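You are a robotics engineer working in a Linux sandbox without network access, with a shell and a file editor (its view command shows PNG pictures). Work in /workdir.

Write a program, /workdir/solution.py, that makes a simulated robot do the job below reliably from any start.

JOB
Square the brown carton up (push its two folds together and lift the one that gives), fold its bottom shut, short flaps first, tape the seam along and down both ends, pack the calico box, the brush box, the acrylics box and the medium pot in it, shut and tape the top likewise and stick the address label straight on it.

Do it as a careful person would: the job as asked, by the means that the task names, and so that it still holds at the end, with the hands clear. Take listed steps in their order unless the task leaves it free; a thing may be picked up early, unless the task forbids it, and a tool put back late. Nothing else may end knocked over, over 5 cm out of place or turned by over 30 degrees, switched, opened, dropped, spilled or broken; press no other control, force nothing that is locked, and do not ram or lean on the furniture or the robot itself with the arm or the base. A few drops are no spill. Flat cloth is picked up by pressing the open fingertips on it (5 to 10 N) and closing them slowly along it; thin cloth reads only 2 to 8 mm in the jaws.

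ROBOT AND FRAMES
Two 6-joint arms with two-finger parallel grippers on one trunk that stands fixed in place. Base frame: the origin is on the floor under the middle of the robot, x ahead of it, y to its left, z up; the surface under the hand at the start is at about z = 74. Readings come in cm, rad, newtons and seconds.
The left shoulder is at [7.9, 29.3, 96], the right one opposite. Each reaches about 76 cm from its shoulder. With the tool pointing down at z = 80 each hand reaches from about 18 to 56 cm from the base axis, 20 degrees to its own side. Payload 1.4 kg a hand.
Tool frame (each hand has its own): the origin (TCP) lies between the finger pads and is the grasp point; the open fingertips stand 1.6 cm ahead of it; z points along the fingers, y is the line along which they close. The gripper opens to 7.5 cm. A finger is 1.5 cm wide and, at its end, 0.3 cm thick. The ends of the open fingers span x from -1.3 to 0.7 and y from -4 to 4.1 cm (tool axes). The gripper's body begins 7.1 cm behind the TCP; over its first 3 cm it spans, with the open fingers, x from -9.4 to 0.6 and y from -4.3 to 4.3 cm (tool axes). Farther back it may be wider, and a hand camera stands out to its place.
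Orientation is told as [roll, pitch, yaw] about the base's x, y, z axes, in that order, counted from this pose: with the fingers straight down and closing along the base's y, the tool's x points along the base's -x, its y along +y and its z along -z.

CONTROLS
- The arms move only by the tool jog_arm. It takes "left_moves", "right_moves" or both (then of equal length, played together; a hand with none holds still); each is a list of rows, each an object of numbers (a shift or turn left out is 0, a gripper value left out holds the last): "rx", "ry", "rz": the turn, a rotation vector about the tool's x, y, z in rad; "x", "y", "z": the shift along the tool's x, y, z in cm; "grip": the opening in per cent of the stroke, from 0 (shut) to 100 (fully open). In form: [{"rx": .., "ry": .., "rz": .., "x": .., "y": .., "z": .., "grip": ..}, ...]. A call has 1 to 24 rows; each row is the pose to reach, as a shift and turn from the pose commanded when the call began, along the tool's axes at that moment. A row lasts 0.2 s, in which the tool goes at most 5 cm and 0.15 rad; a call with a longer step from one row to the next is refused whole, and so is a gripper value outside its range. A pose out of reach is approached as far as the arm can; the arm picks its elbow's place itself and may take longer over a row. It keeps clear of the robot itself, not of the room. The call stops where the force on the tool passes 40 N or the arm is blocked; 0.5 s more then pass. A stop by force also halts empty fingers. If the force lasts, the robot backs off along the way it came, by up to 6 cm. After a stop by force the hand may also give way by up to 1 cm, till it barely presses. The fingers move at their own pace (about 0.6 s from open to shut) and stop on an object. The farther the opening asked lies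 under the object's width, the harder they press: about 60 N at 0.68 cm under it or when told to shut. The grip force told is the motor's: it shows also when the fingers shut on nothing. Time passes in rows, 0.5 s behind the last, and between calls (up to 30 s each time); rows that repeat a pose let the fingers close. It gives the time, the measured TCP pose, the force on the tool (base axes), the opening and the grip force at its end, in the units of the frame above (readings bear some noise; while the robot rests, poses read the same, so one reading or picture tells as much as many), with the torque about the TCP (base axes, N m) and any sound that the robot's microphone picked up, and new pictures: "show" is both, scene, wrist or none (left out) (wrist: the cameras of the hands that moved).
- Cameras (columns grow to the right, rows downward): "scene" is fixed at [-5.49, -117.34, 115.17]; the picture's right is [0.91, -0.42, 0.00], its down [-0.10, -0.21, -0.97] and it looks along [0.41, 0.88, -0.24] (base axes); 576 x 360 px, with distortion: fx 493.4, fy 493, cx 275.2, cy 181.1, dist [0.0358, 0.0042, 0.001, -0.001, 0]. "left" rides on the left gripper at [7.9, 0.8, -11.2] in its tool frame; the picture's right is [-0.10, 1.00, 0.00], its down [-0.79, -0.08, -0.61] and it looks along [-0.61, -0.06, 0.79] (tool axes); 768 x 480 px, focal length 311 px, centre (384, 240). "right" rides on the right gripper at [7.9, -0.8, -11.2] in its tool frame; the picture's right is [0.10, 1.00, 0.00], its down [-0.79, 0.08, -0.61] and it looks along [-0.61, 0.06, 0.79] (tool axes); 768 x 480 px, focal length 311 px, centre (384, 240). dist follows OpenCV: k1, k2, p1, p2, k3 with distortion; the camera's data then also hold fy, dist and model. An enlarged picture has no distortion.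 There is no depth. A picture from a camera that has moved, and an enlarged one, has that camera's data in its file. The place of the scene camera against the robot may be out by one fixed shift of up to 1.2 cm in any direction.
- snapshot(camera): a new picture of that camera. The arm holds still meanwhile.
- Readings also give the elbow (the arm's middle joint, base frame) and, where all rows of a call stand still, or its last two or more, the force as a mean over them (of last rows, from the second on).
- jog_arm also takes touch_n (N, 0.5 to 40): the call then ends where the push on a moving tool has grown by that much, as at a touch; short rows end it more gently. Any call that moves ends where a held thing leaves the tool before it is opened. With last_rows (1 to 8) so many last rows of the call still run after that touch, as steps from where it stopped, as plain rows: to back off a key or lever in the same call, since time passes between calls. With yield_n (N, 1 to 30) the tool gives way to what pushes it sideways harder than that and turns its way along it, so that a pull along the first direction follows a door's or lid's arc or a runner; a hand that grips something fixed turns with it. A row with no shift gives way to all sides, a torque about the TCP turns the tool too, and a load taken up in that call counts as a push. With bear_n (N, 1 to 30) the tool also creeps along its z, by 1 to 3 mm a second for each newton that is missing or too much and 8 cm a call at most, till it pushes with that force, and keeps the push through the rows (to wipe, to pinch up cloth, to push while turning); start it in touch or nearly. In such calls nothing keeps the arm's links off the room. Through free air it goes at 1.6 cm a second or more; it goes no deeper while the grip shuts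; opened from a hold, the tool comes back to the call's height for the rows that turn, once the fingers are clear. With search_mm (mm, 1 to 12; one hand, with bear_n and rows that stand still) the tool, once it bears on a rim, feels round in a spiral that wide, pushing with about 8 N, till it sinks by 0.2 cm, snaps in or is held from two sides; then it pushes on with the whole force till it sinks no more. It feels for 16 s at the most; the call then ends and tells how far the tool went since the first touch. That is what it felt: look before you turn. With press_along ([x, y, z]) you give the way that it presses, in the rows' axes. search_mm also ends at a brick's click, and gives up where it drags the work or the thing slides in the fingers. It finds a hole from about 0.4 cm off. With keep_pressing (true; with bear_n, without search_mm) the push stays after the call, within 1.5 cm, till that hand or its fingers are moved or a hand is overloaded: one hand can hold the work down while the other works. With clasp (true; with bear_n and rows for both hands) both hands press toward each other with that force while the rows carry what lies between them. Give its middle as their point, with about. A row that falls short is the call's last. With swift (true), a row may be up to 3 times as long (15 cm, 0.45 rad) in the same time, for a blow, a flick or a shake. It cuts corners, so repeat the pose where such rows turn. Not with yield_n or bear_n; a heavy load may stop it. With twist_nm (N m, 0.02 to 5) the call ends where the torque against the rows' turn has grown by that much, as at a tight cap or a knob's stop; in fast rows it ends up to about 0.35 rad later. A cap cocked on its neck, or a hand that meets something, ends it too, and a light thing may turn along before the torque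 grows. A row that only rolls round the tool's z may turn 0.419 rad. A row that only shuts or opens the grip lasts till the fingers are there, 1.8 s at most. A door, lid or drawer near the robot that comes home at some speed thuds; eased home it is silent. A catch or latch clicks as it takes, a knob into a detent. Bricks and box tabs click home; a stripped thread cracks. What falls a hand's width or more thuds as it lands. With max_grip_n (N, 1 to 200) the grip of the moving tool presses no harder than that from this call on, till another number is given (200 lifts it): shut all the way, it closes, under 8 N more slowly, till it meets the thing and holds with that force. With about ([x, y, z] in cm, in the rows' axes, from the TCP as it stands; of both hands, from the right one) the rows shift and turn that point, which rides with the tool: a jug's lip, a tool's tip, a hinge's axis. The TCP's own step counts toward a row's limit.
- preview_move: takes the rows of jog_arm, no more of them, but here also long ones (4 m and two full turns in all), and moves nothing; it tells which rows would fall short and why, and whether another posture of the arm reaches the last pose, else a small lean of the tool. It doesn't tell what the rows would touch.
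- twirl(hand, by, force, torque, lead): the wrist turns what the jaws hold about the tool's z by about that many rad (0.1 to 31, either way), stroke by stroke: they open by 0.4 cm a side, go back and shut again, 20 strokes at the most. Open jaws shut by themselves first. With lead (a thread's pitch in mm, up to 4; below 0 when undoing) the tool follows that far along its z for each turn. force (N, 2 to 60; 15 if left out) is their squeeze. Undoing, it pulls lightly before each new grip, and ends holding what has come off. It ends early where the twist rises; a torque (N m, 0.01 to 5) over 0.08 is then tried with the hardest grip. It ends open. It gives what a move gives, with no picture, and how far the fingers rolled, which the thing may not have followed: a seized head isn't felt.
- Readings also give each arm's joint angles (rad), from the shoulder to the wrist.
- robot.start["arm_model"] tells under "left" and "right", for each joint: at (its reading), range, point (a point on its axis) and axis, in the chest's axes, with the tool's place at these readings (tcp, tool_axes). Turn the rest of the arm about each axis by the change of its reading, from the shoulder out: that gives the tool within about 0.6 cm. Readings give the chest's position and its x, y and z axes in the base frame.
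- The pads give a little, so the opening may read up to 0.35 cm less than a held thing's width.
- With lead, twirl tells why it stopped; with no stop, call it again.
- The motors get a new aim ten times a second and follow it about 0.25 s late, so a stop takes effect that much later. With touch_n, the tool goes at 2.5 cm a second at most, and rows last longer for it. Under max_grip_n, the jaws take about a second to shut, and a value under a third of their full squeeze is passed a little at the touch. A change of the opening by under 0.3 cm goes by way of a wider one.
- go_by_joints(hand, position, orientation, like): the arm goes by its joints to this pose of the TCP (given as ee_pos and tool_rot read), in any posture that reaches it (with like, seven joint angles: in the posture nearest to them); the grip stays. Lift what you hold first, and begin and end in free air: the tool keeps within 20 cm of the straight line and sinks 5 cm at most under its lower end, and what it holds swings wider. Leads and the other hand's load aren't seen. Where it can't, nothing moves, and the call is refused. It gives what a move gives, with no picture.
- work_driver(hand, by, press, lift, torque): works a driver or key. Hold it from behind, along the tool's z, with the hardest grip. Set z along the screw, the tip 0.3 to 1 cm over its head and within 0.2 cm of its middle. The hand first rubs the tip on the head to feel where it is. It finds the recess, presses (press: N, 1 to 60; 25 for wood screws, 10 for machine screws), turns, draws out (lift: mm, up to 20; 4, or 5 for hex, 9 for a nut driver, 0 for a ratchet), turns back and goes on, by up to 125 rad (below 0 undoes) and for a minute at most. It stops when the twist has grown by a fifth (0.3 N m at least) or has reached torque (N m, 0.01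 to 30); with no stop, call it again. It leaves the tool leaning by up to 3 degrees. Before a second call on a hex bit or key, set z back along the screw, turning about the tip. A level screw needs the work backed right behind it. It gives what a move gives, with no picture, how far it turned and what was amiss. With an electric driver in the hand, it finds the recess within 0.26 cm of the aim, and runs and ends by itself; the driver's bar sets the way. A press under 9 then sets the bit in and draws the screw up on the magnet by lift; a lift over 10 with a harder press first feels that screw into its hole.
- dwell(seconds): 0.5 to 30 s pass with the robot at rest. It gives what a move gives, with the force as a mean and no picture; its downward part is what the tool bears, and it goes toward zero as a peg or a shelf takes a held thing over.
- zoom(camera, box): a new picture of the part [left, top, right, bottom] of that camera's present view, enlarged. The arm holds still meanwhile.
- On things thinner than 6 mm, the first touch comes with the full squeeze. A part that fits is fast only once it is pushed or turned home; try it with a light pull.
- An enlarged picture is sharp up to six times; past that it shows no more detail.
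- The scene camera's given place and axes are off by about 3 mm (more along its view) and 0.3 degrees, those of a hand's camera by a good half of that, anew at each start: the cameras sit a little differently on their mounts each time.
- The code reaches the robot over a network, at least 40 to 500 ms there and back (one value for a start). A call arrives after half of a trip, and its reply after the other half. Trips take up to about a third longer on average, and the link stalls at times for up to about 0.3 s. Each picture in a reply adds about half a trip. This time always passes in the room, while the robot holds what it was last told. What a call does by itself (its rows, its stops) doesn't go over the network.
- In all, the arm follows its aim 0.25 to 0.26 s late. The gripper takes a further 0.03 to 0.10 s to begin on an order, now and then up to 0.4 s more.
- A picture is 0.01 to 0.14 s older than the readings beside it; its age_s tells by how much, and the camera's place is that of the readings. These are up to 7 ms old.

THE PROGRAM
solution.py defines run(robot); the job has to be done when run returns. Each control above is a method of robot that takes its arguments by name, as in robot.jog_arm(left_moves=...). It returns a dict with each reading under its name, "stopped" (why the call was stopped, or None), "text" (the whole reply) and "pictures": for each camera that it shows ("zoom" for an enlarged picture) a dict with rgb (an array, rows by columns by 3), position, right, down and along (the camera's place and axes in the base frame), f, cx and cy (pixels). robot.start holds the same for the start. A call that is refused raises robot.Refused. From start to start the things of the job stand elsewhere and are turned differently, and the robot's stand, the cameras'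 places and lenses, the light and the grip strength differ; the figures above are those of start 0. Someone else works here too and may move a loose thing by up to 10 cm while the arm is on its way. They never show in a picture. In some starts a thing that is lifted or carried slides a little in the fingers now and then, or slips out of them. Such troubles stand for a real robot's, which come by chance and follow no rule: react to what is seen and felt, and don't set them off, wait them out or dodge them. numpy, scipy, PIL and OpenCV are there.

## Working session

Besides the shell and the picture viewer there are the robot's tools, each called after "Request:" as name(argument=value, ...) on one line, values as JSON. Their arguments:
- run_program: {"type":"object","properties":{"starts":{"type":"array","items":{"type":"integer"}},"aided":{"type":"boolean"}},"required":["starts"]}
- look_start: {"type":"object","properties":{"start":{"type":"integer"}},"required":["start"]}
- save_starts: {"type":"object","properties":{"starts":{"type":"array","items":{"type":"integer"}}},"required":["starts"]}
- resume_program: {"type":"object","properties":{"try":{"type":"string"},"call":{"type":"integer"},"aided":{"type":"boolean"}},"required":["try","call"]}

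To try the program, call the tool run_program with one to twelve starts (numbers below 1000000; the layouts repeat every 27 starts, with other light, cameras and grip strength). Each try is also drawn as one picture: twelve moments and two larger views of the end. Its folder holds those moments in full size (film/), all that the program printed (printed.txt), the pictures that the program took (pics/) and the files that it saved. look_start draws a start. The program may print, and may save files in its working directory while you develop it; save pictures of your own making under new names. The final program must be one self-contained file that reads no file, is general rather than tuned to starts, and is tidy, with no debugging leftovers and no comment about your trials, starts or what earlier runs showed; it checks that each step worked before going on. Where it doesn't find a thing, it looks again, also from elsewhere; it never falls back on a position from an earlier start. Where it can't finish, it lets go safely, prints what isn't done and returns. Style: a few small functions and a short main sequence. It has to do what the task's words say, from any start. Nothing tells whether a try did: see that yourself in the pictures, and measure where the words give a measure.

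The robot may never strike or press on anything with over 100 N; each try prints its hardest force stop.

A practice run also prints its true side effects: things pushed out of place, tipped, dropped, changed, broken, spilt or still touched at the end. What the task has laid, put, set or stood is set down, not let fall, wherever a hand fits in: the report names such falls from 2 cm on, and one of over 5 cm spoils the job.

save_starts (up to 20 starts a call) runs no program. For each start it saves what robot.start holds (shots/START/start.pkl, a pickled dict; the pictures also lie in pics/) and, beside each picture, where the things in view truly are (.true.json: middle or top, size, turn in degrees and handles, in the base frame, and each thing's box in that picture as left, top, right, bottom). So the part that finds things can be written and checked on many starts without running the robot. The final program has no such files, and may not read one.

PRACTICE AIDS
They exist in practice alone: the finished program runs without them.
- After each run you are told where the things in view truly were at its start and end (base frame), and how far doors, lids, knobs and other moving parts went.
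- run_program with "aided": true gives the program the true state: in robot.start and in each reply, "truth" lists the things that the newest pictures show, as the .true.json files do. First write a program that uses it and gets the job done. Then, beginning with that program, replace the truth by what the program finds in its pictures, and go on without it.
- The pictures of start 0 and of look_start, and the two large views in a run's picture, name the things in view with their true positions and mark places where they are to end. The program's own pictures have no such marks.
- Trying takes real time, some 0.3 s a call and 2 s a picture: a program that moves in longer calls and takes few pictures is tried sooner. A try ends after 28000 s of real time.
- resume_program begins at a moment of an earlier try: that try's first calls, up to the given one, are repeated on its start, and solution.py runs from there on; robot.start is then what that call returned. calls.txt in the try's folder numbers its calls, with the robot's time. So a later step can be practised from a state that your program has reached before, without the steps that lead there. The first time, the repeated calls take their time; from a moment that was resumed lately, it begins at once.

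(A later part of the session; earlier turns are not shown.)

```bash
cd /workdir && cat src/e_things.py src/f_bench.py
```

```text
# ---------------------------------------------------------------- the things of the job

class Thing:
    """A rigid thing on the table: the prisms that show its colours, and its x, y and bearing."""
    weight, grip_force, lost = 1.0, 30, False

    def __init__(self, name, colours, solids, symmetry=180, values=(45, -15, 0)):
        self.name, self.colours, self.solids, self.symmetry = name, colours, solids, symmetry
        self.size = np.r_[np.ptp(solids[0], axis=0)[:2], solids[0][:, 2].max()]
        self.values = np.array(values, float)

    @property
    def pose(self):
        return on_table(*self.values[:3])

    def shape(self, values):
        return [apply(on_table(*values), solid) for solid in self.solids]

    def bulk(self):
        return self.solids

    def foot(self):
        return np.concatenate([lattice(*np.linspace(s.min(0), s.max(0), 7).T[:2], [0]) for s in self.bulk()])

    def distance(self, points):
        local = apply(inv(self.pose), points)
        return min(np.maximum(s.min(0) - 9 * UP - local, local - s.max(0)).max(-1).min() for s in self.bulk())

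    def grasp(self, bearing=0, along=0, lean=0, side=0):
        """The tool's pose in the thing's frame."""
        tips = turn('z', bearing) @ shift(along, 0, max(self.size[2] - 2.7, 0.6))
        return tips @ turn('x', side) @ turn('y', lean) @ DOWN @ shift(*-TIP)

    def styles(self):
        """The ways to grasp it, each with how awkward it is."""
        slack = min(self.size[0] / 2 - 2.2, 5)
        options = itertools.product(range(0, 360, max(self.symmetry, 20)), {slack * k / 2 for k in range(-2, 3)},
                                    range(-30, 31, 10), (0, -12, 12))
        return {style: np.abs(style) @ [0, 0.4, 0.07, 0.2] for style in options}

    def find(self, views, reach):
        """Search so far round its last place; tells whether it is there."""
        levels = {z for solid in self.solids for z in solid[:, 2]}
        slices = [(z, [solid[solid[:, 2] == z] for solid in self.solids if z in solid[:, 2]]) for z in levels]
        bearings = self.values[2] + wrap(np.arange(0, self.symmetry, 6), self.symmetry)
        guesses = self.values, np.array(spot(views, self.colours, slices, self.values, reach, bearings))
        return self.accept([fit(views[-4:], self.colours, self.shape, guess, np.array([1, 1, 6]), 0.6)
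                            for guess in guesses])

    def accept(self, fits):
        values, support = max(fits, key=lambda found: found[1])
        if support > 0.5:
            self.values = values
        return support > 0.5


class Gun(Thing):
    ROLLER = np.array([14.15, -5.05, 2.75])
    weight, grip_force = 4.0, 200

    def __init__(self):
        super().__init__('tape gun', ['red'], [block((-15.35, -3.4), (-2.8, -0.6), (1.1, 4.7)),
                                              drum(3.7, 1.0, 3.6, (5.2, 5.4))], 360, (55, -45, 0))

    def bulk(self):
        return [self.solids[0], drum(3.7, 1.0, 5.3, (0, 5.8)), block((6, 15.4), (-6.3, -1), (0, 5.4))]

    def grasp(self, bearing=0, along=0, lean=0, side=0):
        return shift(along - 5.5, -1.7, 2.8) @ turn('y', -lean) @ turn('z', bearing) @ DOWN

    def styles(self):
        return {(0, along, lean): abs(lean - 30) / 15 - along for along in (-0.5, -2, -4) for lean in range(20, 51, 5)}

    @staticmethod
    def swivelled(place, by):
        """Its place after a turn about its heavy end."""
        return np.r_[apply(on_table(*place) @ shift(4) @ turn('z', by), [-4, 0, 0])[:2], place[2] + by]


class Label(Thing):
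    def __init__(self):
        super().__init__('address label', ['white'], [block((-4.5, 4.5), (-3, 3), (7.42, 7.52))])

    def bulk(self):
        return self.solids + [block((-2.1, 9.7), (-6, 6), (0, 7.5))]


FAR, LEFT, NEAR, RIGHT = range(4)
FLAT, BOTTOM_UP, ON_ITS_SIDE, UPRIGHT = range(4)


class Carton(Thing):
    """The carton: x, y and bearing of its middle, then its form: the angles of its walls and four flaps, its stance.

    Its x runs along its length, away from the left arm. The four flaps are those that face up or face the robot."""

    def __init__(self):
        self.name, self.colours = 'carton', ['card', 'tape']
        self.values = np.r_[45.0, -20.0, -90.0, 2.0, np.zeros(4), FLAT]

    @property
    def flaps(self):
        return self.values[4:8]

    @property
    def stance(self):
        return round(self.values[8])

    @property
    def mouth(self):
        """The frame between the long flaps' upper hinges."""
        return self.body(self.values) @ shift(z=4.8)

    def body(self, values):
        """The frame in the middle of the walls, with its z toward the four flaps."""
        stance = round(values[8])
        height = {BOTTOM_UP: 12.4, UPRIGHT: 5.15}.get(stance, 0.35 + 7.5 * np.sin(np.radians(values[3])))
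        return on_table(*values[:3]) @ shift(z=height) @ turn('x', 0 if stance % 2 else 90)

    def turned(self):
        """Its form after a quarter turn."""
        walls = 180 - self.values[3] if self.stance == BOTTOM_UP else self.values[3]
        return walls, 0, 0, 0, 0, self.stance + 1

    def forms(self):
        """The forms that it may have after a mishap."""
        if self.stance == FLAT:
            return [(walls, 0, 0, 0, 0, FLAT) for walls in (2, 25, 50, 75, 105)]
        flaps = (0, 0, 0, 0), (45, 0, 45, 0), (87, 0, 87, 42), (87, 45, 87, 45), (90, 90, 90, 90)
        return [(self.values[3], *angles, self.stance) for angles in flaps if self.stance % 2]

    def shape(self, values):
        across, solids, others = 7.5 * toward(values[3], 0), [], 90 * (round(values[8]) > BOTTOM_UP)
        for side, middle in enumerate(([11, 0, 0], across, [-11, 0, 0], -across)):
            half, rim, bearing = (11, 4.8, 90 * side) if side % 2 else (7.5, 4.45, values[3] + 90 * side - 90)
            wall = self.body(values) @ shift(*middle) @ turn('z', bearing)
            solids.append(apply(wall, block((0, 0.35), (-half, half), (-rim, rim))))
            for end, angle in ((0, values[4 + side]), (180, others)):
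                hinge = wall @ turn('x', end) @ shift(z=rim) @ turn('y', -angle)
                solids.append(apply(hinge, block((0, 0.35), (0.3 - half, half - 0.3), (0, 7.5))))
        return solids

    def bulk(self):
        length, width = np.abs(7.5 * toward(self.values[3], 0)[:2]) + (11.35, 0.35)
        if self.stance % 2 == 0:
            return [block((-length, length), (-12.3, 12.3), (0, 2 * width))]
        top = self.mouth[2, 3] - TABLE + max(7.5 * np.cos(np.radians(self.flaps)).max(), 0.35)
        return [block((-length, length), (-width, width), (0, top))]

    def find(self, views, reach, forms=()):
        """Search round its last place, in its last form and in others."""
        doubt = (3, 6) if self.stance % 2 else (8, 0.1)
        spread = np.r_[1.5, 1.5, 6, np.repeat(doubt, (1, 4)), 0.1]
        bearings, fits = self.values[2] + np.arange(-3, 3.1, 0.4) * min(reach, 15), []
        for form in (self.values[3:], *forms):
            parts = np.array(self.shape(np.r_[0, 0, 0, form])) - TABLE * UP
            place = spot(views if form[0] < 12 else views[-1:], self.colours, [(parts[..., 2].mean(), parts)],
                         self.values, reach, bearings)
            for blur in (1.8, 0.9):
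                fits.append(fit(views[-4:], self.colours, self.shape, np.r_[place, form], spread, blur))
                place = fits[-1][0][:3]
        return self.accept(fits)


def goods():
    return [Thing('calico box', ['cream', 'white'], [block((-8.5, 8.5), (-2, 2), (3.5, 3.6))]),
            Thing('brush box', ['red'], [block((-8.25, 8.25), (-1.5, 1.5), (0, 2))]),
            Thing('acrylics box', ['blue'], [block((-5, 5), (-2.6, 2.6), (0, 3.4))]),
            Thing('medium pot', ['green'], [drum(0, 0, 2.2, (0, 3.8))], 6)]


# ---------------------------------------------------------------- the bench: looking, finding room and carrying

class Bench:
    """The things on the table, and where there is room between them."""
    CORNER = np.array([0, -90, TABLE])

    def __init__(self, rig):
        views = survey(rig)
        self.rig, self.carton, self.gun, self.label, self.goods = rig, Carton(), Gun(), Label(), goods()
        self.things = [self.carton, self.gun, self.label] + self.goods
        for thing in [thing for thing in self.things if not thing.find(views, 50)]:
            self.locate(thing)
        self.gun_place = self.gun.values.copy()
        votes, seen = chart(views, ['table'], shift(*self.CORNER), (100, 150), 1)
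        self.bare = np.uint8(votes > 0.3 * seen + 0.2)
        for thing in self.things:
            paint(self.bare, (apply(thing.pose, thing.foot()) - self.CORNER)[:, :2], 1)
        self.bare = cv2.erode(cv2.dilate(cv2.medianBlur(self.bare, 3), np.ones((13, 13))), np.ones((15, 15)))

    def travel(self, left=None, right=None, jaws=(None, None)):
        """Take the hands over all things to poses or postures, and set their jaws on the way."""
        top = max(solid[:, 2].max() for thing in self.things for solid in thing.bulk())
        grips = {hand: np.repeat([arm.width, width], 2)
                 for (hand, arm), width in zip(self.rig.arms.items(), jaws) if width is not None}
        self.rig.swing(left, right, over=top + 2.5, grips=grips, hold=3)

    def visit(self, arm, end, width=7.5):
        """Take one hand somewhere, and the other out of its way."""
        ends = {other.hand: PARK[other.hand] for other in self.rig.free_arms()}
        self.travel(**{**ends, arm.hand: end}, jaws=[width if hand == arm.hand else None for hand in HANDS])

    def look_at(self, arm, *vantage):
        self.visit(arm, arm.vantage(*vantage))
        self.view = self.rig.look(arm.hand)
        return self.view

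    def locate(self, thing, *forms, looks=1):
        """Look at a thing; where it is not seen, look again from elsewhere."""
        target = thing.pose[:3, 3] + UP * thing.bulk()[0][:, 2].max() * 0.7
        arms, views = sorted(self.rig.free_arms(), key=lambda arm: np.linalg.norm(arm.base - target)), []
        for k, (arm, reach) in enumerate(((arms[0], 12), (arms[-1], 20), (arms[0], 50))):
            back = k + 2 * (self.rig.right not in arms)
            views.append(self.look_at(arm, target, (36, 42, 46, 48, 46)[back], (60, 50, 40, 45, 30)[back]))
            if len(views) >= looks and thing.find(views, reach, *forms):
                return thing.pose
        raise Unfinished(f'the {thing.name} is not to be found')

    def clearance(self, points, ignored):
        return min(thing.distance(points) for thing in self.others(ignored))

    def others(self, thing):
        return [other for other in self.things if other is not thing]

    def places(self, thing, wish, turns, others, margin=1.5):
        """Places on the bare table that keep clear of others, the nearest to the wished one first."""
        steps = np.arange(-30, 31, 1.5)
        changes, foot = lattice(steps, steps, turns), thing.foot()
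        for values in wish + changes[np.argsort(np.linalg.norm(changes * [1, 1, 0.15], axis=1))]:
            points = apply(on_table(*values), foot)
            columns, rows = np.clip((points - self.CORNER)[:, :2].round(), 0, [99, 149]).astype(int).T
            if self.bare[rows, columns].all() and all(other.distance(points) > margin for other in others):
                yield values

    def holds(self, thing, T, arms, styles):
        """The arms and styles of grasp that can take a thing at a pose, best first, each with its cost."""
        options = []
        for arm, (style, cost) in itertools.product(arms, styles.items()):
            tool = T @ thing.grasp(*style)
            if reaches(arm, tool):
                hand = np.r_[arm.outline(tool, thing.size[1] + 1.6), apply(tool, hull(7.5) - 9 * UP)]
                room = min(self.clearance(hand, thing), self.carton.distance(hand) - 0.8)
                options.append((cost + 8 * max(1 - room, 0) + 0.2 * abs(arm.ik(tool)[0][5]), arm, style))
        return sorted(options, key=lambda option: option[0])

    def plan(self, thing, places):
        """An arm and a grasp that take a thing to one of the first places."""
        options = self.holds(thing, thing.pose, self.rig.free_arms(), thing.styles())
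        options = [(arm, thing.grasp(*style)) for cost, arm, style in options if cost < options[0][0] + 4][:60]
        for place in itertools.islice(places, 400):
            for arm, grasp in options:
                T = on_table(*place) @ grasp
                if reaches(arm, T) and self.clearance(arm.outline(T, thing.size[1] + 2), thing) > 1.2:
                    return arm, grasp, place
        raise Unfinished(f'the {thing.name} cannot be moved to a free place')


def reaches(arm, T):
    farther = shift(*toward(heading(T[:3, 3] - arm.base), 0) + 4 * UP)
    return arm.ik(T)[1] > 0.05 and arm.ik(farther @ T)[1] > -0.03


def take(bench, thing, arm, grasp):
    """Grip a thing after a last look at it."""
    rig, hand, expected = bench.rig, arm.hand, thing.pose
    bench.visit(arm, expected @ grasp @ shift(z=-9))
    require(thing.find([rig.look(hand)], 4) and np.all(np.less(gap(expected, thing.pose), (2, 12))),
            f'the {thing.name} is no longer where it was')
    rig.move(**{hand: thing.pose @ grasp @ shift(z=-4)}, grips={hand: thing.size[1] + 1.6}, hold=2)
    rig.settle(hand, tries=2)
    rig.move(**{hand: thing.pose @ grasp}, speed=7)
    rig.grip(thing.grip_force, **{hand: 0})
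    arm.hold(thing, grasp)
    arm.check_load()


def lift_off(arm, height):
    """The way that eases a hand's push and raises it."""
    return [(shift(z=z) @ arm.fk(arm.goal), FREE) for z in (0, height)]


def let_go(rig, arm, slack):
    width = arm.load.size[1] + slack
    arm.hold(None)
    rig.move(**{arm.hand: arm.fk(arm.goal)}, grips={arm.hand: [0, 0, width, width]}, hold=4)
    rig.move(**{arm.hand: lift_off(arm, 5)}, hold=0)


def put_down(bench, arm, place):
    """Carry the held thing to a place on the table, as low as the other things allow."""
    rig, thing, T = bench.rig, arm.load, on_table(*place) @ arm.grasp
    load = np.r_[apply(inv(arm.grasp), thing.foot()), hull(thing.size[1])]
    for lift in (3, 4.8, 9.5, 20):
        over = apply(arm.grasp, hull(0))[:, 2].min() + lift
        if all(bench.clearance(apply(arm.fk(q), load), thing) > 0.9 for q in arm.route(T, over)[5:-5]):
            break
    rig.swing(**{arm.hand: shift(z=1.5) @ T}, over=over)
    rig.move(**{arm.hand: shift(z=-0.2) @ T}, speed=5)
    let_go(rig, arm, 2)
    thing.values = np.array(place)


def carry(bench, thing, places):
    """Carry a thing to the first of some places that a hand can serve, and look where it lies."""
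    arm, grasp, place = bench.plan(thing, places)
    take(bench, thing, arm, grasp)
    put_down(bench, arm, place)
    bench.locate(thing)


def free_hands(bench):
    """Draw the empty hands back, put down what is held where it came from, and park the arms."""
    rig = bench.rig
    for arm in rig.arms.values():
        arm.relax()
    with contextlib.suppress(Unfinished):
        rig.move(**{arm.hand: [arm.pose] * 4 + [shift(z=1) @ arm.pose @ shift(z=-3)] for arm in rig.free_arms()},
                 grips={arm.hand: arm.width + 1.2 for arm in rig.free_arms()}, speed=6)
    for arm in rig.arms.values():
        with contextlib.suppress(Unfinished):
            if arm.load:
                put_down(bench, arm, arm.load.values)
    with contextlib.suppress(Unfinished):
        bench.travel(**PARK)
```

```bash
cd /workdir && cat src/g_square.py src/h_close.py
```

```text
# ---------------------------------------------------------------- squaring the carton up

def space(xs, ys, values=(0, 0, 0)):
    return Thing('space', [], [block(xs, ys, (0, 9))], values=values)


def make_room(bench):
    """Choose where the carton is to be squared and where it is to stand, and move the goods out of the way."""
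    fixtures = [bench.label, bench.gun]
    bench.mat = next(bench.places(space((-25, 19), (-7, 14)), (47.5, -23.5, -78), range(-48, 1, 6), fixtures), None)
    bench.stand = next(bench.places(space((-6, 16), (-7, 12)), (45.7, -15, -42), [0], [bench.label]), None)
    require(bench.mat is not None and bench.stand is not None, 'there is no room to work')
    kept = [space((-22.5, 19), (-12.3, 12.3), values) for values in (bench.mat, bench.carton.values[:3])]
    kept.append(space((-13, 17), (-12.3, 12.3), bench.stand))
    for thing in bench.goods:
        if min(room.distance(apply(thing.pose, thing.foot())) for room in kept) < 0.3:
            bench.locate(thing)
            wish = np.r_[thing.values[:2] + 8 * unit(bench.rig.left.base[:2] - thing.values[:2]), thing.values[2]]
            carry(bench, thing, bench.places(thing, wish, range(-90, 91, 15), kept + bench.others(thing)))


def at_fold(arm, C, point, squeeze=0.0, lift=0.0, tilt=0.0):
    """Shut fingertips beside a point of the lying carton, and their push."""
    along = [tilt + 0.18 - 0.1 * arm.side, 0.25, -1]
    T = C @ shift(0.3 * arm.side) @ hand_at(point, along, [0, -1, 0])
    return arm.within_reach(T, 0.15), C[:3, :3] @ [-arm.side * squeeze, 0, lift]


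def at_folds(rig, *stages):
    """Both hands' ways through stages of (carton's pose, distance from its fold, height, squeeze, lift)."""
    return [[at_fold(arm, C, [arm.side * (18.5 + off), -1, z], *push) for C, off, z, *push in stages]
            for arm in rig.arms.values()]


def span(rig):
    return np.linalg.norm(apply(rig.left.pose, TIP) - apply(rig.right.pose, TIP))


def touch_folds(bench):
    """Take the flat carton between the fingertips; tells whether it is between them."""
    rig, C = bench.rig, bench.carton.pose
    bench.travel(*(way[0][0] for way in at_folds(rig, (C, 1.8, 2.5))), jaws=(0, 0))
    rig.move(*at_folds(rig, (C, 1.8, 0.3), (C, 1.6, 0.3, 0, -4), (C, 0, 0.3, 3, -4), (C, 0, 0.3, 9, -4)), speed=7)
    return span(rig) > 36.3


def slide_flat(bench, place):
    """Slide the flat carton between the fingertips to a place."""
    rig, C, goal = bench.rig, bench.carton.pose, on_table(*place)
    if touch_folds(bench):
        rig.move(*at_folds(rig, *((blend(C, goal, s), 0, 0.5, 8) for s in np.linspace(0, 1, 5))), speed=8)
        bench.carton.values[:3], C = place, goal
    rig.move(*at_folds(rig, (C, 0, 0.5), (C, 1, 1), (C, 1.5, 3)))


def right_fold(angle, y):
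    """Where the right fold is, from the middle of the lower wall, when the walls stand at an angle."""
    return np.array([11, y, 0.3]) + 15 * toward(0, -angle)


def push_folds(bench, peak):
    """Push the two folds together, and lift the right one as it gives."""
    rig, B = bench.rig, bench.carton.pose @ shift(-7.5)

    def follow(*steps):
        stop, push = [], []
        for angle, force in steps:
            fold = right_fold(angle, -1)
            stop.append(at_fold(rig.left, B, [-11, -1, 0.3], 0.6 * force, -12, max(angle - 45, 0) / 120))
            squeeze, _, down = force * unit(fold - [-11, -1, 0.3])
            push.append(at_fold(rig.right, B, fold - 0.55 * UP, squeeze, -down))
        return rig.move(stop, push, speed=8)
    if touch_folds(bench):
        follow((2, 9), (2, 18))
        follow((6, peak), (20, peak - 5), (30, 16), (45, 11)); say('45','l','r')
        if span(rig) < 36.3:
            follow((60, 8), (75, 6), (90, 5), (75, 4), (60, 3), (40, 0))
        else:
            follow((20, 8), (2, 6), (2, 0))
    rig.move([at_fold(rig.left, B, [-11 - z / 2, -1, 0.3 + z]) for z in (0, 4)],
             [at_fold(rig.right, B, [x, -1, 9]) for x in (25, 27)])
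    bench.carton.values[:4] = *apply(B, [5.8, 0, 0])[:2], heading(B[:3, 0]), 40


def set_walls(bench, seconds):
    """Pin the carton down by a flap and hold its walls far past square, so that they spring back to square."""
    rig, carton = bench.rig, bench.carton
    angle = carton.values[3]
    B = carton.pose @ shift(-7.5 * np.cos(np.radians(angle)))

    def pin(y, z, press=0):
        return B @ hand_at([-1.5, y, z], [0.55, 0.7, -0.8], [-1, 0, 0]), -press * UP

    def wall(a, off=0.5):
        return at_fold(rig.right, B, right_fold(a, -3) - 2.5 * toward(0, -max(a, 90)) + [off, 0, 0], tilt=-a / 300)
    bench.travel(pin(-14.5, 2)[0], wall(angle, 2.5)[0], jaws=(0, 0))
    rig.move([pin(-10, 1.8), pin(-10, 0.8), pin(-10, 0.8, 12)], speed=8)
    rig.move(right=[wall(a) for a in np.linspace(angle, 139, 11)], speed=10); say('over','l','r')
    rig.robot.dwell(seconds=seconds)
    rig.move(right=[wall(a) for a in np.linspace(130, 80, 5)] + [wall(80, 2)], speed=12)
    rig.move([pin(-10, 0.8), pin(-10.5, 2.5), pin(-14.5, 3)], speed=8)
    carton.values[:4] = *B[:2, 3], carton.values[2], 90


def square_up(bench):
    carton = bench.carton
    for attempt in range(7):
        C = bench.locate(carton, carton.forms() if attempt else [])
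        angle = carton.values[3]
        if angle > 86:
            return
        if angle > 20:
            set_walls(bench, 6)
        elif np.any(np.greater(gap(C, on_table(*bench.mat)), (3, 8))):
            slide_flat(bench, bench.mat)
        else:
            push_folds(bench, 26 + attempt)
    raise Unfinished('the carton does not come square')


def clasp(axis, roll, off=0.0, force=0.0):
    """Both hands' stages for holding the carton by its ends: two left fingers turn it on one right finger."""
    left = axis @ shift(-11.35 - off) @ turn('x', roll) @ turn('y', 120) @ shift(*-TIP)
    right = axis @ hand_at([11.35, 0, 0], [-0.42, 0.75, -0.5], [0, -0.5, -0.75], TIP + [0, 4.05, 0])
    return (left, force * axis[:3, 0]), (right, -force * axis[:3, 0])


def set_on_stand(bench, turning):
    """Lift the carton, maybe turn its upper side away from the robot, and set it down where it is to stand."""
    rig, carton, form = bench.rig, bench.carton, bench.carton.values[3:]
    pivot = 1.5 * UP * (carton.stance + turning == UPRIGHT)
    start = pose(apply(carton.body(carton.values), pivot), carton.pose[:3, :3])
    bench.travel(*(T for T, _ in clasp(start, 45, 3)), jaws=(5.5, 1))
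    rig.settle(*HANDS, tries=1)
    rig.move(*in_step(clasp(start, 45), clasp(start, 45, 0, 6)), speed=4, grips=dict(right=[1, 7.5, 7.5])); say('clasp','l','r')
    require(all(gap(arm.pose, arm.fk(arm.goal))[0] < 2.2 for arm in rig.arms.values()), 'the carton is not clasped')
    carton.values = np.r_[bench.stand, carton.turned() if turning else form]
    end = pose(apply(carton.body(carton.values), pivot), carton.pose[:3, :3])
    high, last = [shift(z=TABLE + 16.5 - axis[2, 3] if turning else 1) @ axis for axis in (start, end)], 45 - 90 * turning
    rig.move(*in_step(*(clasp(blend(*high, s), 45 + s * (last - 45), 0, 6) for s in np.linspace(0, 1, 10)),
                      clasp(end, last, 0, 6)), speed=8); say('down','l','r')
    rig.move(*in_step(clasp(end, last), clasp(end, last, 3)), speed=6, grips=dict(right=[7.5, 7.5, 1]))
    bench.locate(carton, [form] * turning)


def in_step(*pairs):
    return map(list, zip(*pairs))


def stand_carton(bench, stance):
    """Bring the carton into a stance on the place where it is to stand."""
    carton = bench.carton
    for _ in range(5):
        if carton.stance == stance and np.all(np.less(gap(carton.pose, on_table(*bench.stand)), (2.5, 7))):
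            return
        set_on_stand(bench, carton.stance < stance)
    raise Unfinished('the carton does not stand as it should')


# ---------------------------------------------------------------- folding and taping

def on_flap(side, angle, up, along=0.0, out=0.35):
    """A point by a flap, from the middle of the carton's mouth."""
    hinge = shift(7.5) if side % 2 else shift(11, 0, -0.4)
    return apply(turn('z', 90 * side) @ hinge @ turn('y', -angle), [out, along, up])


def edge_at(point, bearing, dip, back=0.0):
    """The fingers' straight edge on a point, so far back from their tips."""
    return hand_at(point, toward(bearing, dip), -UP, EDGE - back * UP)


def astride(side, angle, x, up, bearing, dip, out=0.17):
    """The jaws on both faces of a long flap."""
    sign = 2 - side
    return shift(y=7.5 * sign) @ turn('x', sign * angle) @ edge_at([x, sign * out, up], bearing, dip)


def pressing(K, side, angle, along, out=0.5, force=None):
    """The right fingertips, nearly upright, on a flap, and their push against its spring."""
    T = hand_at(on_flap(side, angle, 5.5, along, out), toward(70, 82), [-1, -0.5, 0], EDGE)
    return K @ T, against(K, side, angle, force) * (out < 1)


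def against(K, side, angle, force=None):
    return (force or np.interp(angle, [0, 20, 90], [0, 4, 5.5])) * K[:3, :3] @ toward(90 * side + 180, angle)


def fold_short_flaps(bench):
    """Fold both short flaps and hold them, with the left jaws astride the right long flap."""
    rig, K = bench.rig, bench.carton.mouth

    def near(angle):
        point = on_flap(NEAR, angle, np.interp(angle, [50, 90], [5.5, 4.5]), 7, 0.6)
        return K @ edge_at(point, 5, 30), against(K, NEAR, angle)
    bench.travel(near(-25)[0], pressing(K, FAR, -25, -3)[0], jaws=(7.5, 0))
    rig.settle(*HANDS, tries=1)
    rig.move(*in_step(*((near(a), pressing(K, FAR, min(a, 70), -3)) for a in range(-5, 96, 10))), speed=6); say('short','l','r')
    steps = [(50, -3, 1), (30, -3, 2), (30, 3.5, 2), (32, 3.5, 1)] + [(a, 3.5) for a in range(47, 98, 10)]
    rig.move(right=[pressing(K, FAR, *step) for step in steps], speed=8); say('far','l','r')


def roll_right_flap(bench):
    """Roll the right long flap over the short ones with the left jaws, and hand it over to the right fingertips."""
    rig, K = bench.rig, bench.carton.mouth

    def roll(angle, press=0, bearing=22):
        return K @ astride(RIGHT, angle, -6.5, np.interp(angle, [30, 70], [-0.2, 1.2]), bearing, 30, -0.43), -press * UP
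    rig.move([roll(0, 5, 8), roll(0, 4)], speed=5, grips=dict(left=[7.5, 1.7])); say('shut','l')
    rig.move([roll(a, 4) for a in range(10, 71, 5)], speed=7); say('roll','l')
    rig.move(right=[pressing(K, FAR, 90, 3.5, out) for out in (1, 7.5)] + [pressing(K, RIGHT, 55, 5.5, 4)]
             + [(pressing(K, RIGHT, 58, 5.5)[0], press * UP) for press in (0, -5.5)], speed=10); say('took','r')
    rig.move([roll(58)] * 3 + [K @ astride(RIGHT, 56, x, 2.3, 15, 30, 0.3) for x in (-9, -14)], speed=8,
             grips=dict(left=3.2)); say('off','r')


def held_shut(bench, arm, flaps):
    """Check that a hand's fingertips rest on the right long flap, and that this lies level."""
    bench.carton.flaps[:] = flaps
    bench.locate(bench.carton)
    tip = apply(inv(bench.carton.mouth) @ arm.pose, EDGE); print('   tip',_v(tip))
    require(np.all(np.abs(tip - [0, -4, 0.35]) < [10, 3.5, 1]), 'the flaps are not held shut')


def crease_left_flap(bench):
    """Bend the left long flap over in a pinch, so that it stays half shut."""
    rig, K = bench.rig, bench.carton.mouth

    def pinch(angle, x=-7.5):
        return K @ astride(LEFT, angle, x, 4.5, 0, 20)
    bench.travel(pinch(0, -14.5), jaws=(5, None))
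    rig.move(pinch(0), speed=10)
    rig.grip(25, left=0); say(f'pinch {rig.left.width}','l')
    require(rig.left.width > 0.1, 'the long flap is not between the fingers')
    rig.move([pinch(a) for a in range(5, 76, 5)], speed=8, hold=9); say('75','l','r')
    rig.move([pinch(a) for a in range(70, 34, -5)], speed=8, grips=dict(left=[0.8, 1.5, 4]))
    rig.move([pinch(35, -14), shift(z=6) @ K @ astride(LEFT, 10, -14, 5, -20, 15)], hold=0)
    bench.carton.flaps[LEFT] = 40


def bar_long_flaps(bench):
    """Press the left long flap shut with the left fingers laid across both, and take the right hand off."""
    rig, K = bench.rig, bench.carton.mouth

    def bar(angle, press=0, above=0):
        bearing = np.interp(angle, [35, 80], [-50, -72])
        return K @ edge_at(on_flap(LEFT, angle, 7.5) + above * UP, bearing, 8, 2.4), -press * UP
    bench.travel(bar(33, 0, 3)[0], jaws=(1, None))
    rig.move([bar(33, 0, 1), bar(45)] + [bar(a, 5 + 3 * (a > 70)) for a in range(50, 91, 10)], speed=6); say('90','l','r')
    rig.move(right=lift_off(rig.right, 4))


def fold_shut(bench):
    """Fold what is not yet folded, short flaps first; the left hand stays on the long ones."""
    rig, carton, K = bench.rig, bench.carton, bench.carton.mouth
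    if carton.flaps[[FAR, NEAR]].min() < 65:
        fold_short_flaps(bench)
        roll_right_flap(bench)
    else:
        bench.visit(rig.right, pressing(K, RIGHT, 40, 5.5, 2)[0], 0)
    rig.move(right=[pressing(K, RIGHT, a, 5.5, force=a / 8) for a in (65, 75, 85, 90)], speed=6); say('first','r')
    held_shut(bench, rig.right, (90, carton.flaps[LEFT], 90, 90))
    if carton.flaps[LEFT] < 25:
        crease_left_flap(bench)
    bar_long_flaps(bench)
    held_shut(bench, rig.left, 90)


def swivel_needed(bench, place):
    """By how much the tape gun has to be turned at a place for the right hand to reach its handle."""
    gun = bench.gun
    for by in sorted(range(-72, 73, 8), key=abs):
        if bench.holds(gun, on_table(*gun.swivelled(place, by)), [bench.rig.right], gun.styles()):
            return by + 15 * np.sign(by)
    raise Unfinished('the tape gun is out of reach')


def swivel_gun(bench, by):
    """Turn the tape gun where it lies, with the fingertips at the end of its handle."""
    rig, gun, side = bench.rig, bench.gun, np.sign(by)

    def peg(share, off, z):
        point = apply(on_table(*gun.swivelled(gun.values, share * by)), [-13, side * off - 1.7, z])
        outward = heading(point - rig.right.base)
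        return hand_at(point, toward(outward, 48), toward(outward - 90 * side, 0))
    bench.visit(rig.right, peg(0, 4.8, 7), 0)
    rig.move(right=[peg(0, 4.8, 3), *(peg(s, 2, 3) for s in np.linspace(0, 1, 5)), peg(1, 4.8, 3), peg(1, 4.8, 7)], speed=7)
    gun.values = gun.swivelled(gun.values, by)
    bench.locate(gun)


def ready_gun(bench):
    """Lay the tape gun so that the right hand can take it the way that it tapes; gives that grasp."""
    gun, arm = bench.gun, bench.rig.right
    grasp, kept = gun.grasp(180, 0, 20), [space((-12, 21), (-20, 8), bench.stand)] + bench.others(gun)
    if arm.ik(bench.locate(gun) @ grasp)[1] < -0.03:
        if by := swivel_needed(bench, gun.values):
            swivel_gun(bench, by)
        carry(bench, gun, (place for place in bench.places(gun, (58, -50, 48), range(-12, 25, 6), kept)
                           if reaches(arm, on_table(*place) @ grasp)))
    return grasp


def take_gun(bench):
    """Take the tape gun for taping, and see how it sits in the hand."""
    gun, arm = bench.gun, bench.rig.right
    for _ in range(3):
        grasp = ready_gun(bench)
        with contextlib.suppress(Unfinished):
            take(bench, gun, arm, grasp)
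            gun.find([bench.rig.look('right')], 2)
            return arm.hold(gun, inv(gun.pose) @ arm.pose)
    raise Unfinished('the tape gun cannot be taken')


def put_gun_back(bench):
    gun, place = bench.gun, bench.gun_place
    if np.any(np.greater(gap(bench.locate(gun), on_table(*place)), (2.5, 12))):
        by = swivel_needed(bench, place)
        carry(bench, gun, bench.places(gun, gun.swivelled(place, by), (0, -8, 8), bench.others(gun), 0.5))
        if by:
            swivel_gun(bench, wrap(place[2] - gun.values[2]))
    require(np.all(np.less(gap(gun.pose, on_table(*place)), (4, 22))), 'the tape gun is not back in its place')


class Roller:
    """Leads the roller of the held tape gun: x runs along the seam, z is the height over it."""

    def __init__(self, bench):
        self.rig, self.arm, self.grasp = bench.rig, bench.rig.right, bench.rig.right.grasp
        self.K = bench.carton.mouth @ shift(z=0.35)
        self.arm.tip = apply(inv(self.grasp), Gun.ROLLER)

    @property
    def place(self):
        return apply(inv(self.K) @ self.arm.pose, self.arm.tip)[::2]

    def stage(self, x, z, tilt, push_x=0.0, push_z=0.0):
        away = np.interp(x, [-12.3, -10.5], [8, 0])   # from the left elbow
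        T = self.K @ shift(x, 0, z) @ turn('x', 90 + away) @ turn('z', tilt - 90) @ shift(*-Gun.ROLLER)
        return T @ self.grasp, self.K[:3, :3] @ [push_x, 0, push_z]

    def roll(self, *steps, braced=False, speed=3, hold=0):
        """Take the roller through steps; a bracing left hand pushes back."""
        way, left = [self.stage(*step) for step in steps], self.rig.left
        brace = [(left.fk(left.goal), left.push * UP - [0.6, 0.6, 0] * push) for _, push in way]
        self.rig.move(brace if braced else None, way, speed=speed, hold=hold); say(_v(steps[-1]),'r')
        return self.place

    def roll_to(self, x, z, tilt, push_x=0.0, push_z=0.0, **options):
        """Bring the roller to a place, making up for the soft arm's lag."""
        aim, pressed = np.array([x, z], float), np.abs([push_x, push_z]) > 1
        for _ in range(4):
            lag = (x, z) - self.roll((*aim, tilt, push_x, push_z), hold=1, **options)
            require(np.abs(lag * pressed).max() < 2, 'the tape gun ran off the carton')
            if np.abs(lag * ~pressed).max() < 0.5:
                break
            aim += 0.6 * lag * ~pressed
        return self.place

    def up_far_end(self):
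        self.roll((17, -5, 10), (14.5, -5, 8), speed=10)
        self.roll((12.6, -5, 5))
        wall = self.roll_to(12.7, -5, 5, -5, braced=True)[0]
        self.roll_to(wall, -0.8, 5, -5, braced=True)
        self.roll((wall, -0.8, 5), (wall, 2.4, 2), braced=True)
        self.K = self.K @ shift(wall - 12.65)

    def along_seam(self):
        self.roll_to(9.6, 2.3, 0)
        x, top = self.roll((9.7, 1, 0), hold=2)
        top = self.roll((x, top, 0, -0.3, -7), hold=2)[1]
        top = self.roll_to(5.7, top, 10, -0.5, -7)[1]
        self.rig.move(lift_off(self.rig.left, 4) + [self.K @ edge_at([0, 9, 3], -68, 33)])
        for x, tilt in ((-2, 25), (-7.5, 38), (-9.6, 42)):
            top = self.roll_to(x, top, tilt, -0.8, -7.5, speed=4)[1]
        return top

    def down_near_end(self, top):
        brace = self.K @ edge_at([1, 4.5, 0], -62, 37)
        self.roll((*self.place, 42), (-11.5, top + 0.3, 45), (-13.5, top - 0.8, 47))
        self.rig.move([shift(z=2) @ brace, brace, (brace, -13 * UP)], speed=8); say('brace','l')
        self.roll_to(-13.5, -1.4, 47)
        wall = self.roll((-12.3, -1.4, 47), hold=2)[0]
        wall = self.roll_to(wall, -1.4, 47, 6, braced=True)[0]
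        self.roll_to(wall, -5.6, 47, 6, braced=True); shot('down',self.K[:3,3],18)
        self.roll((wall, -5.3, 47, 2), (wall - 0.4, -5.3, 28, 2), (wall - 2.4, -5, 28), braced=True, speed=4)


def run_tape(bench):
    """Roll the tape up the far end, along the seam and down the near end, and cut it there."""
    rig, arm, roller = bench.rig, bench.rig.right, Roller(bench)
    rig.move(right=lift_off(arm, 6), speed=10)
    clear = arm.posture(shift(z=15) @ arm.fk(arm.goal)) * [1, 1, 1, 1, 1, 0] - [0.2, 0, 0, 0, 0, 0]
    rig.swing(right=clear, hold=0)
    rig.swing(right=roller.stage(24, 4, 10)[0], hold=0)
    with contextlib.suppress(Unfinished):
        roller.up_far_end()
        roller.down_near_end(roller.along_seam())
    x, z = roller.place
    rig.move(lift_off(rig.left, 5), [(arm.pose, FREE), roller.stage(1.08 * x, 6, 20 - 0.7 * x)], speed=10)
    bench.travel(PARK['left'])
    roller.roll((16, 6, 25), (24, 4, 10), speed=18)
    rig.swing(right=clear, hold=0)
    rig.swing(right=shift(z=6) @ bench.gun.pose @ roller.grasp, over=21, hold=0)
    require(arm.load, 'the tape gun slipped out of the fingers')


def shows_tape(view, K, x, z):
    """Whether the card on both sides of the seam has another colour than the card beside it."""
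    pixels = view.project(apply(K, lattice([x], (-1, 1, -4.2, 4.2), [z + 0.35])))
    colours = tint(np.array([cv2.getRectSubPix(view.rgb, (3, 3), pixel).mean((0, 1)) for pixel in pixels]))
    G.setdefault('con',[]).append(np.linalg.norm(colours[:2, :2] - colours[2:, :2], axis=1).min())
    return np.linalg.norm(colours[:2, :2] - colours[2:, :2], axis=1).min() > 0.07


def taped(bench):
    """Look at the seam and at both ends; tells whether all marks on them are under tape."""
    rig, carton = bench.rig, bench.carton
    bench.locate(carton)
    K = carton.mouth
    marks = [shows_tape(bench.view, K, x, 0) for x in np.linspace(-9.8, 9.8, 12)]
    for arm, x, bearing, distance in ((rig.right, 17, 115, 28), (rig.left, -11, -8, 35)):
        view = bench.look_at(arm, apply(K, [x, 0, -3]), distance, 40, carton.values[2] + bearing); view.info = 'carton', carton.values.copy(), carton.stance, True; keep('end',view)
        marks += [shows_tape(view, K, 11.35 * arm.side, z) for z in (-1.7, -3.2, -4.7)]
    print('tape',_v(np.array(G.pop('con'))*100,0))
    return all(marks) or G.get('dry')


def close_carton(bench, stance):
    """Stand the carton with an open end up, fold that shut and tape it."""
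    stand_carton(bench, stance); checkpoint(f'stand{stance}')
    ready_gun(bench)
    fold_shut(bench); checkpoint(f'fold{stance}')
    take_gun(bench)
    run_tape(bench)
    put_down(bench, bench.rig.right, bench.gun.values)
    require(taped(bench), 'the tape does not cover the seam and both ends')
```

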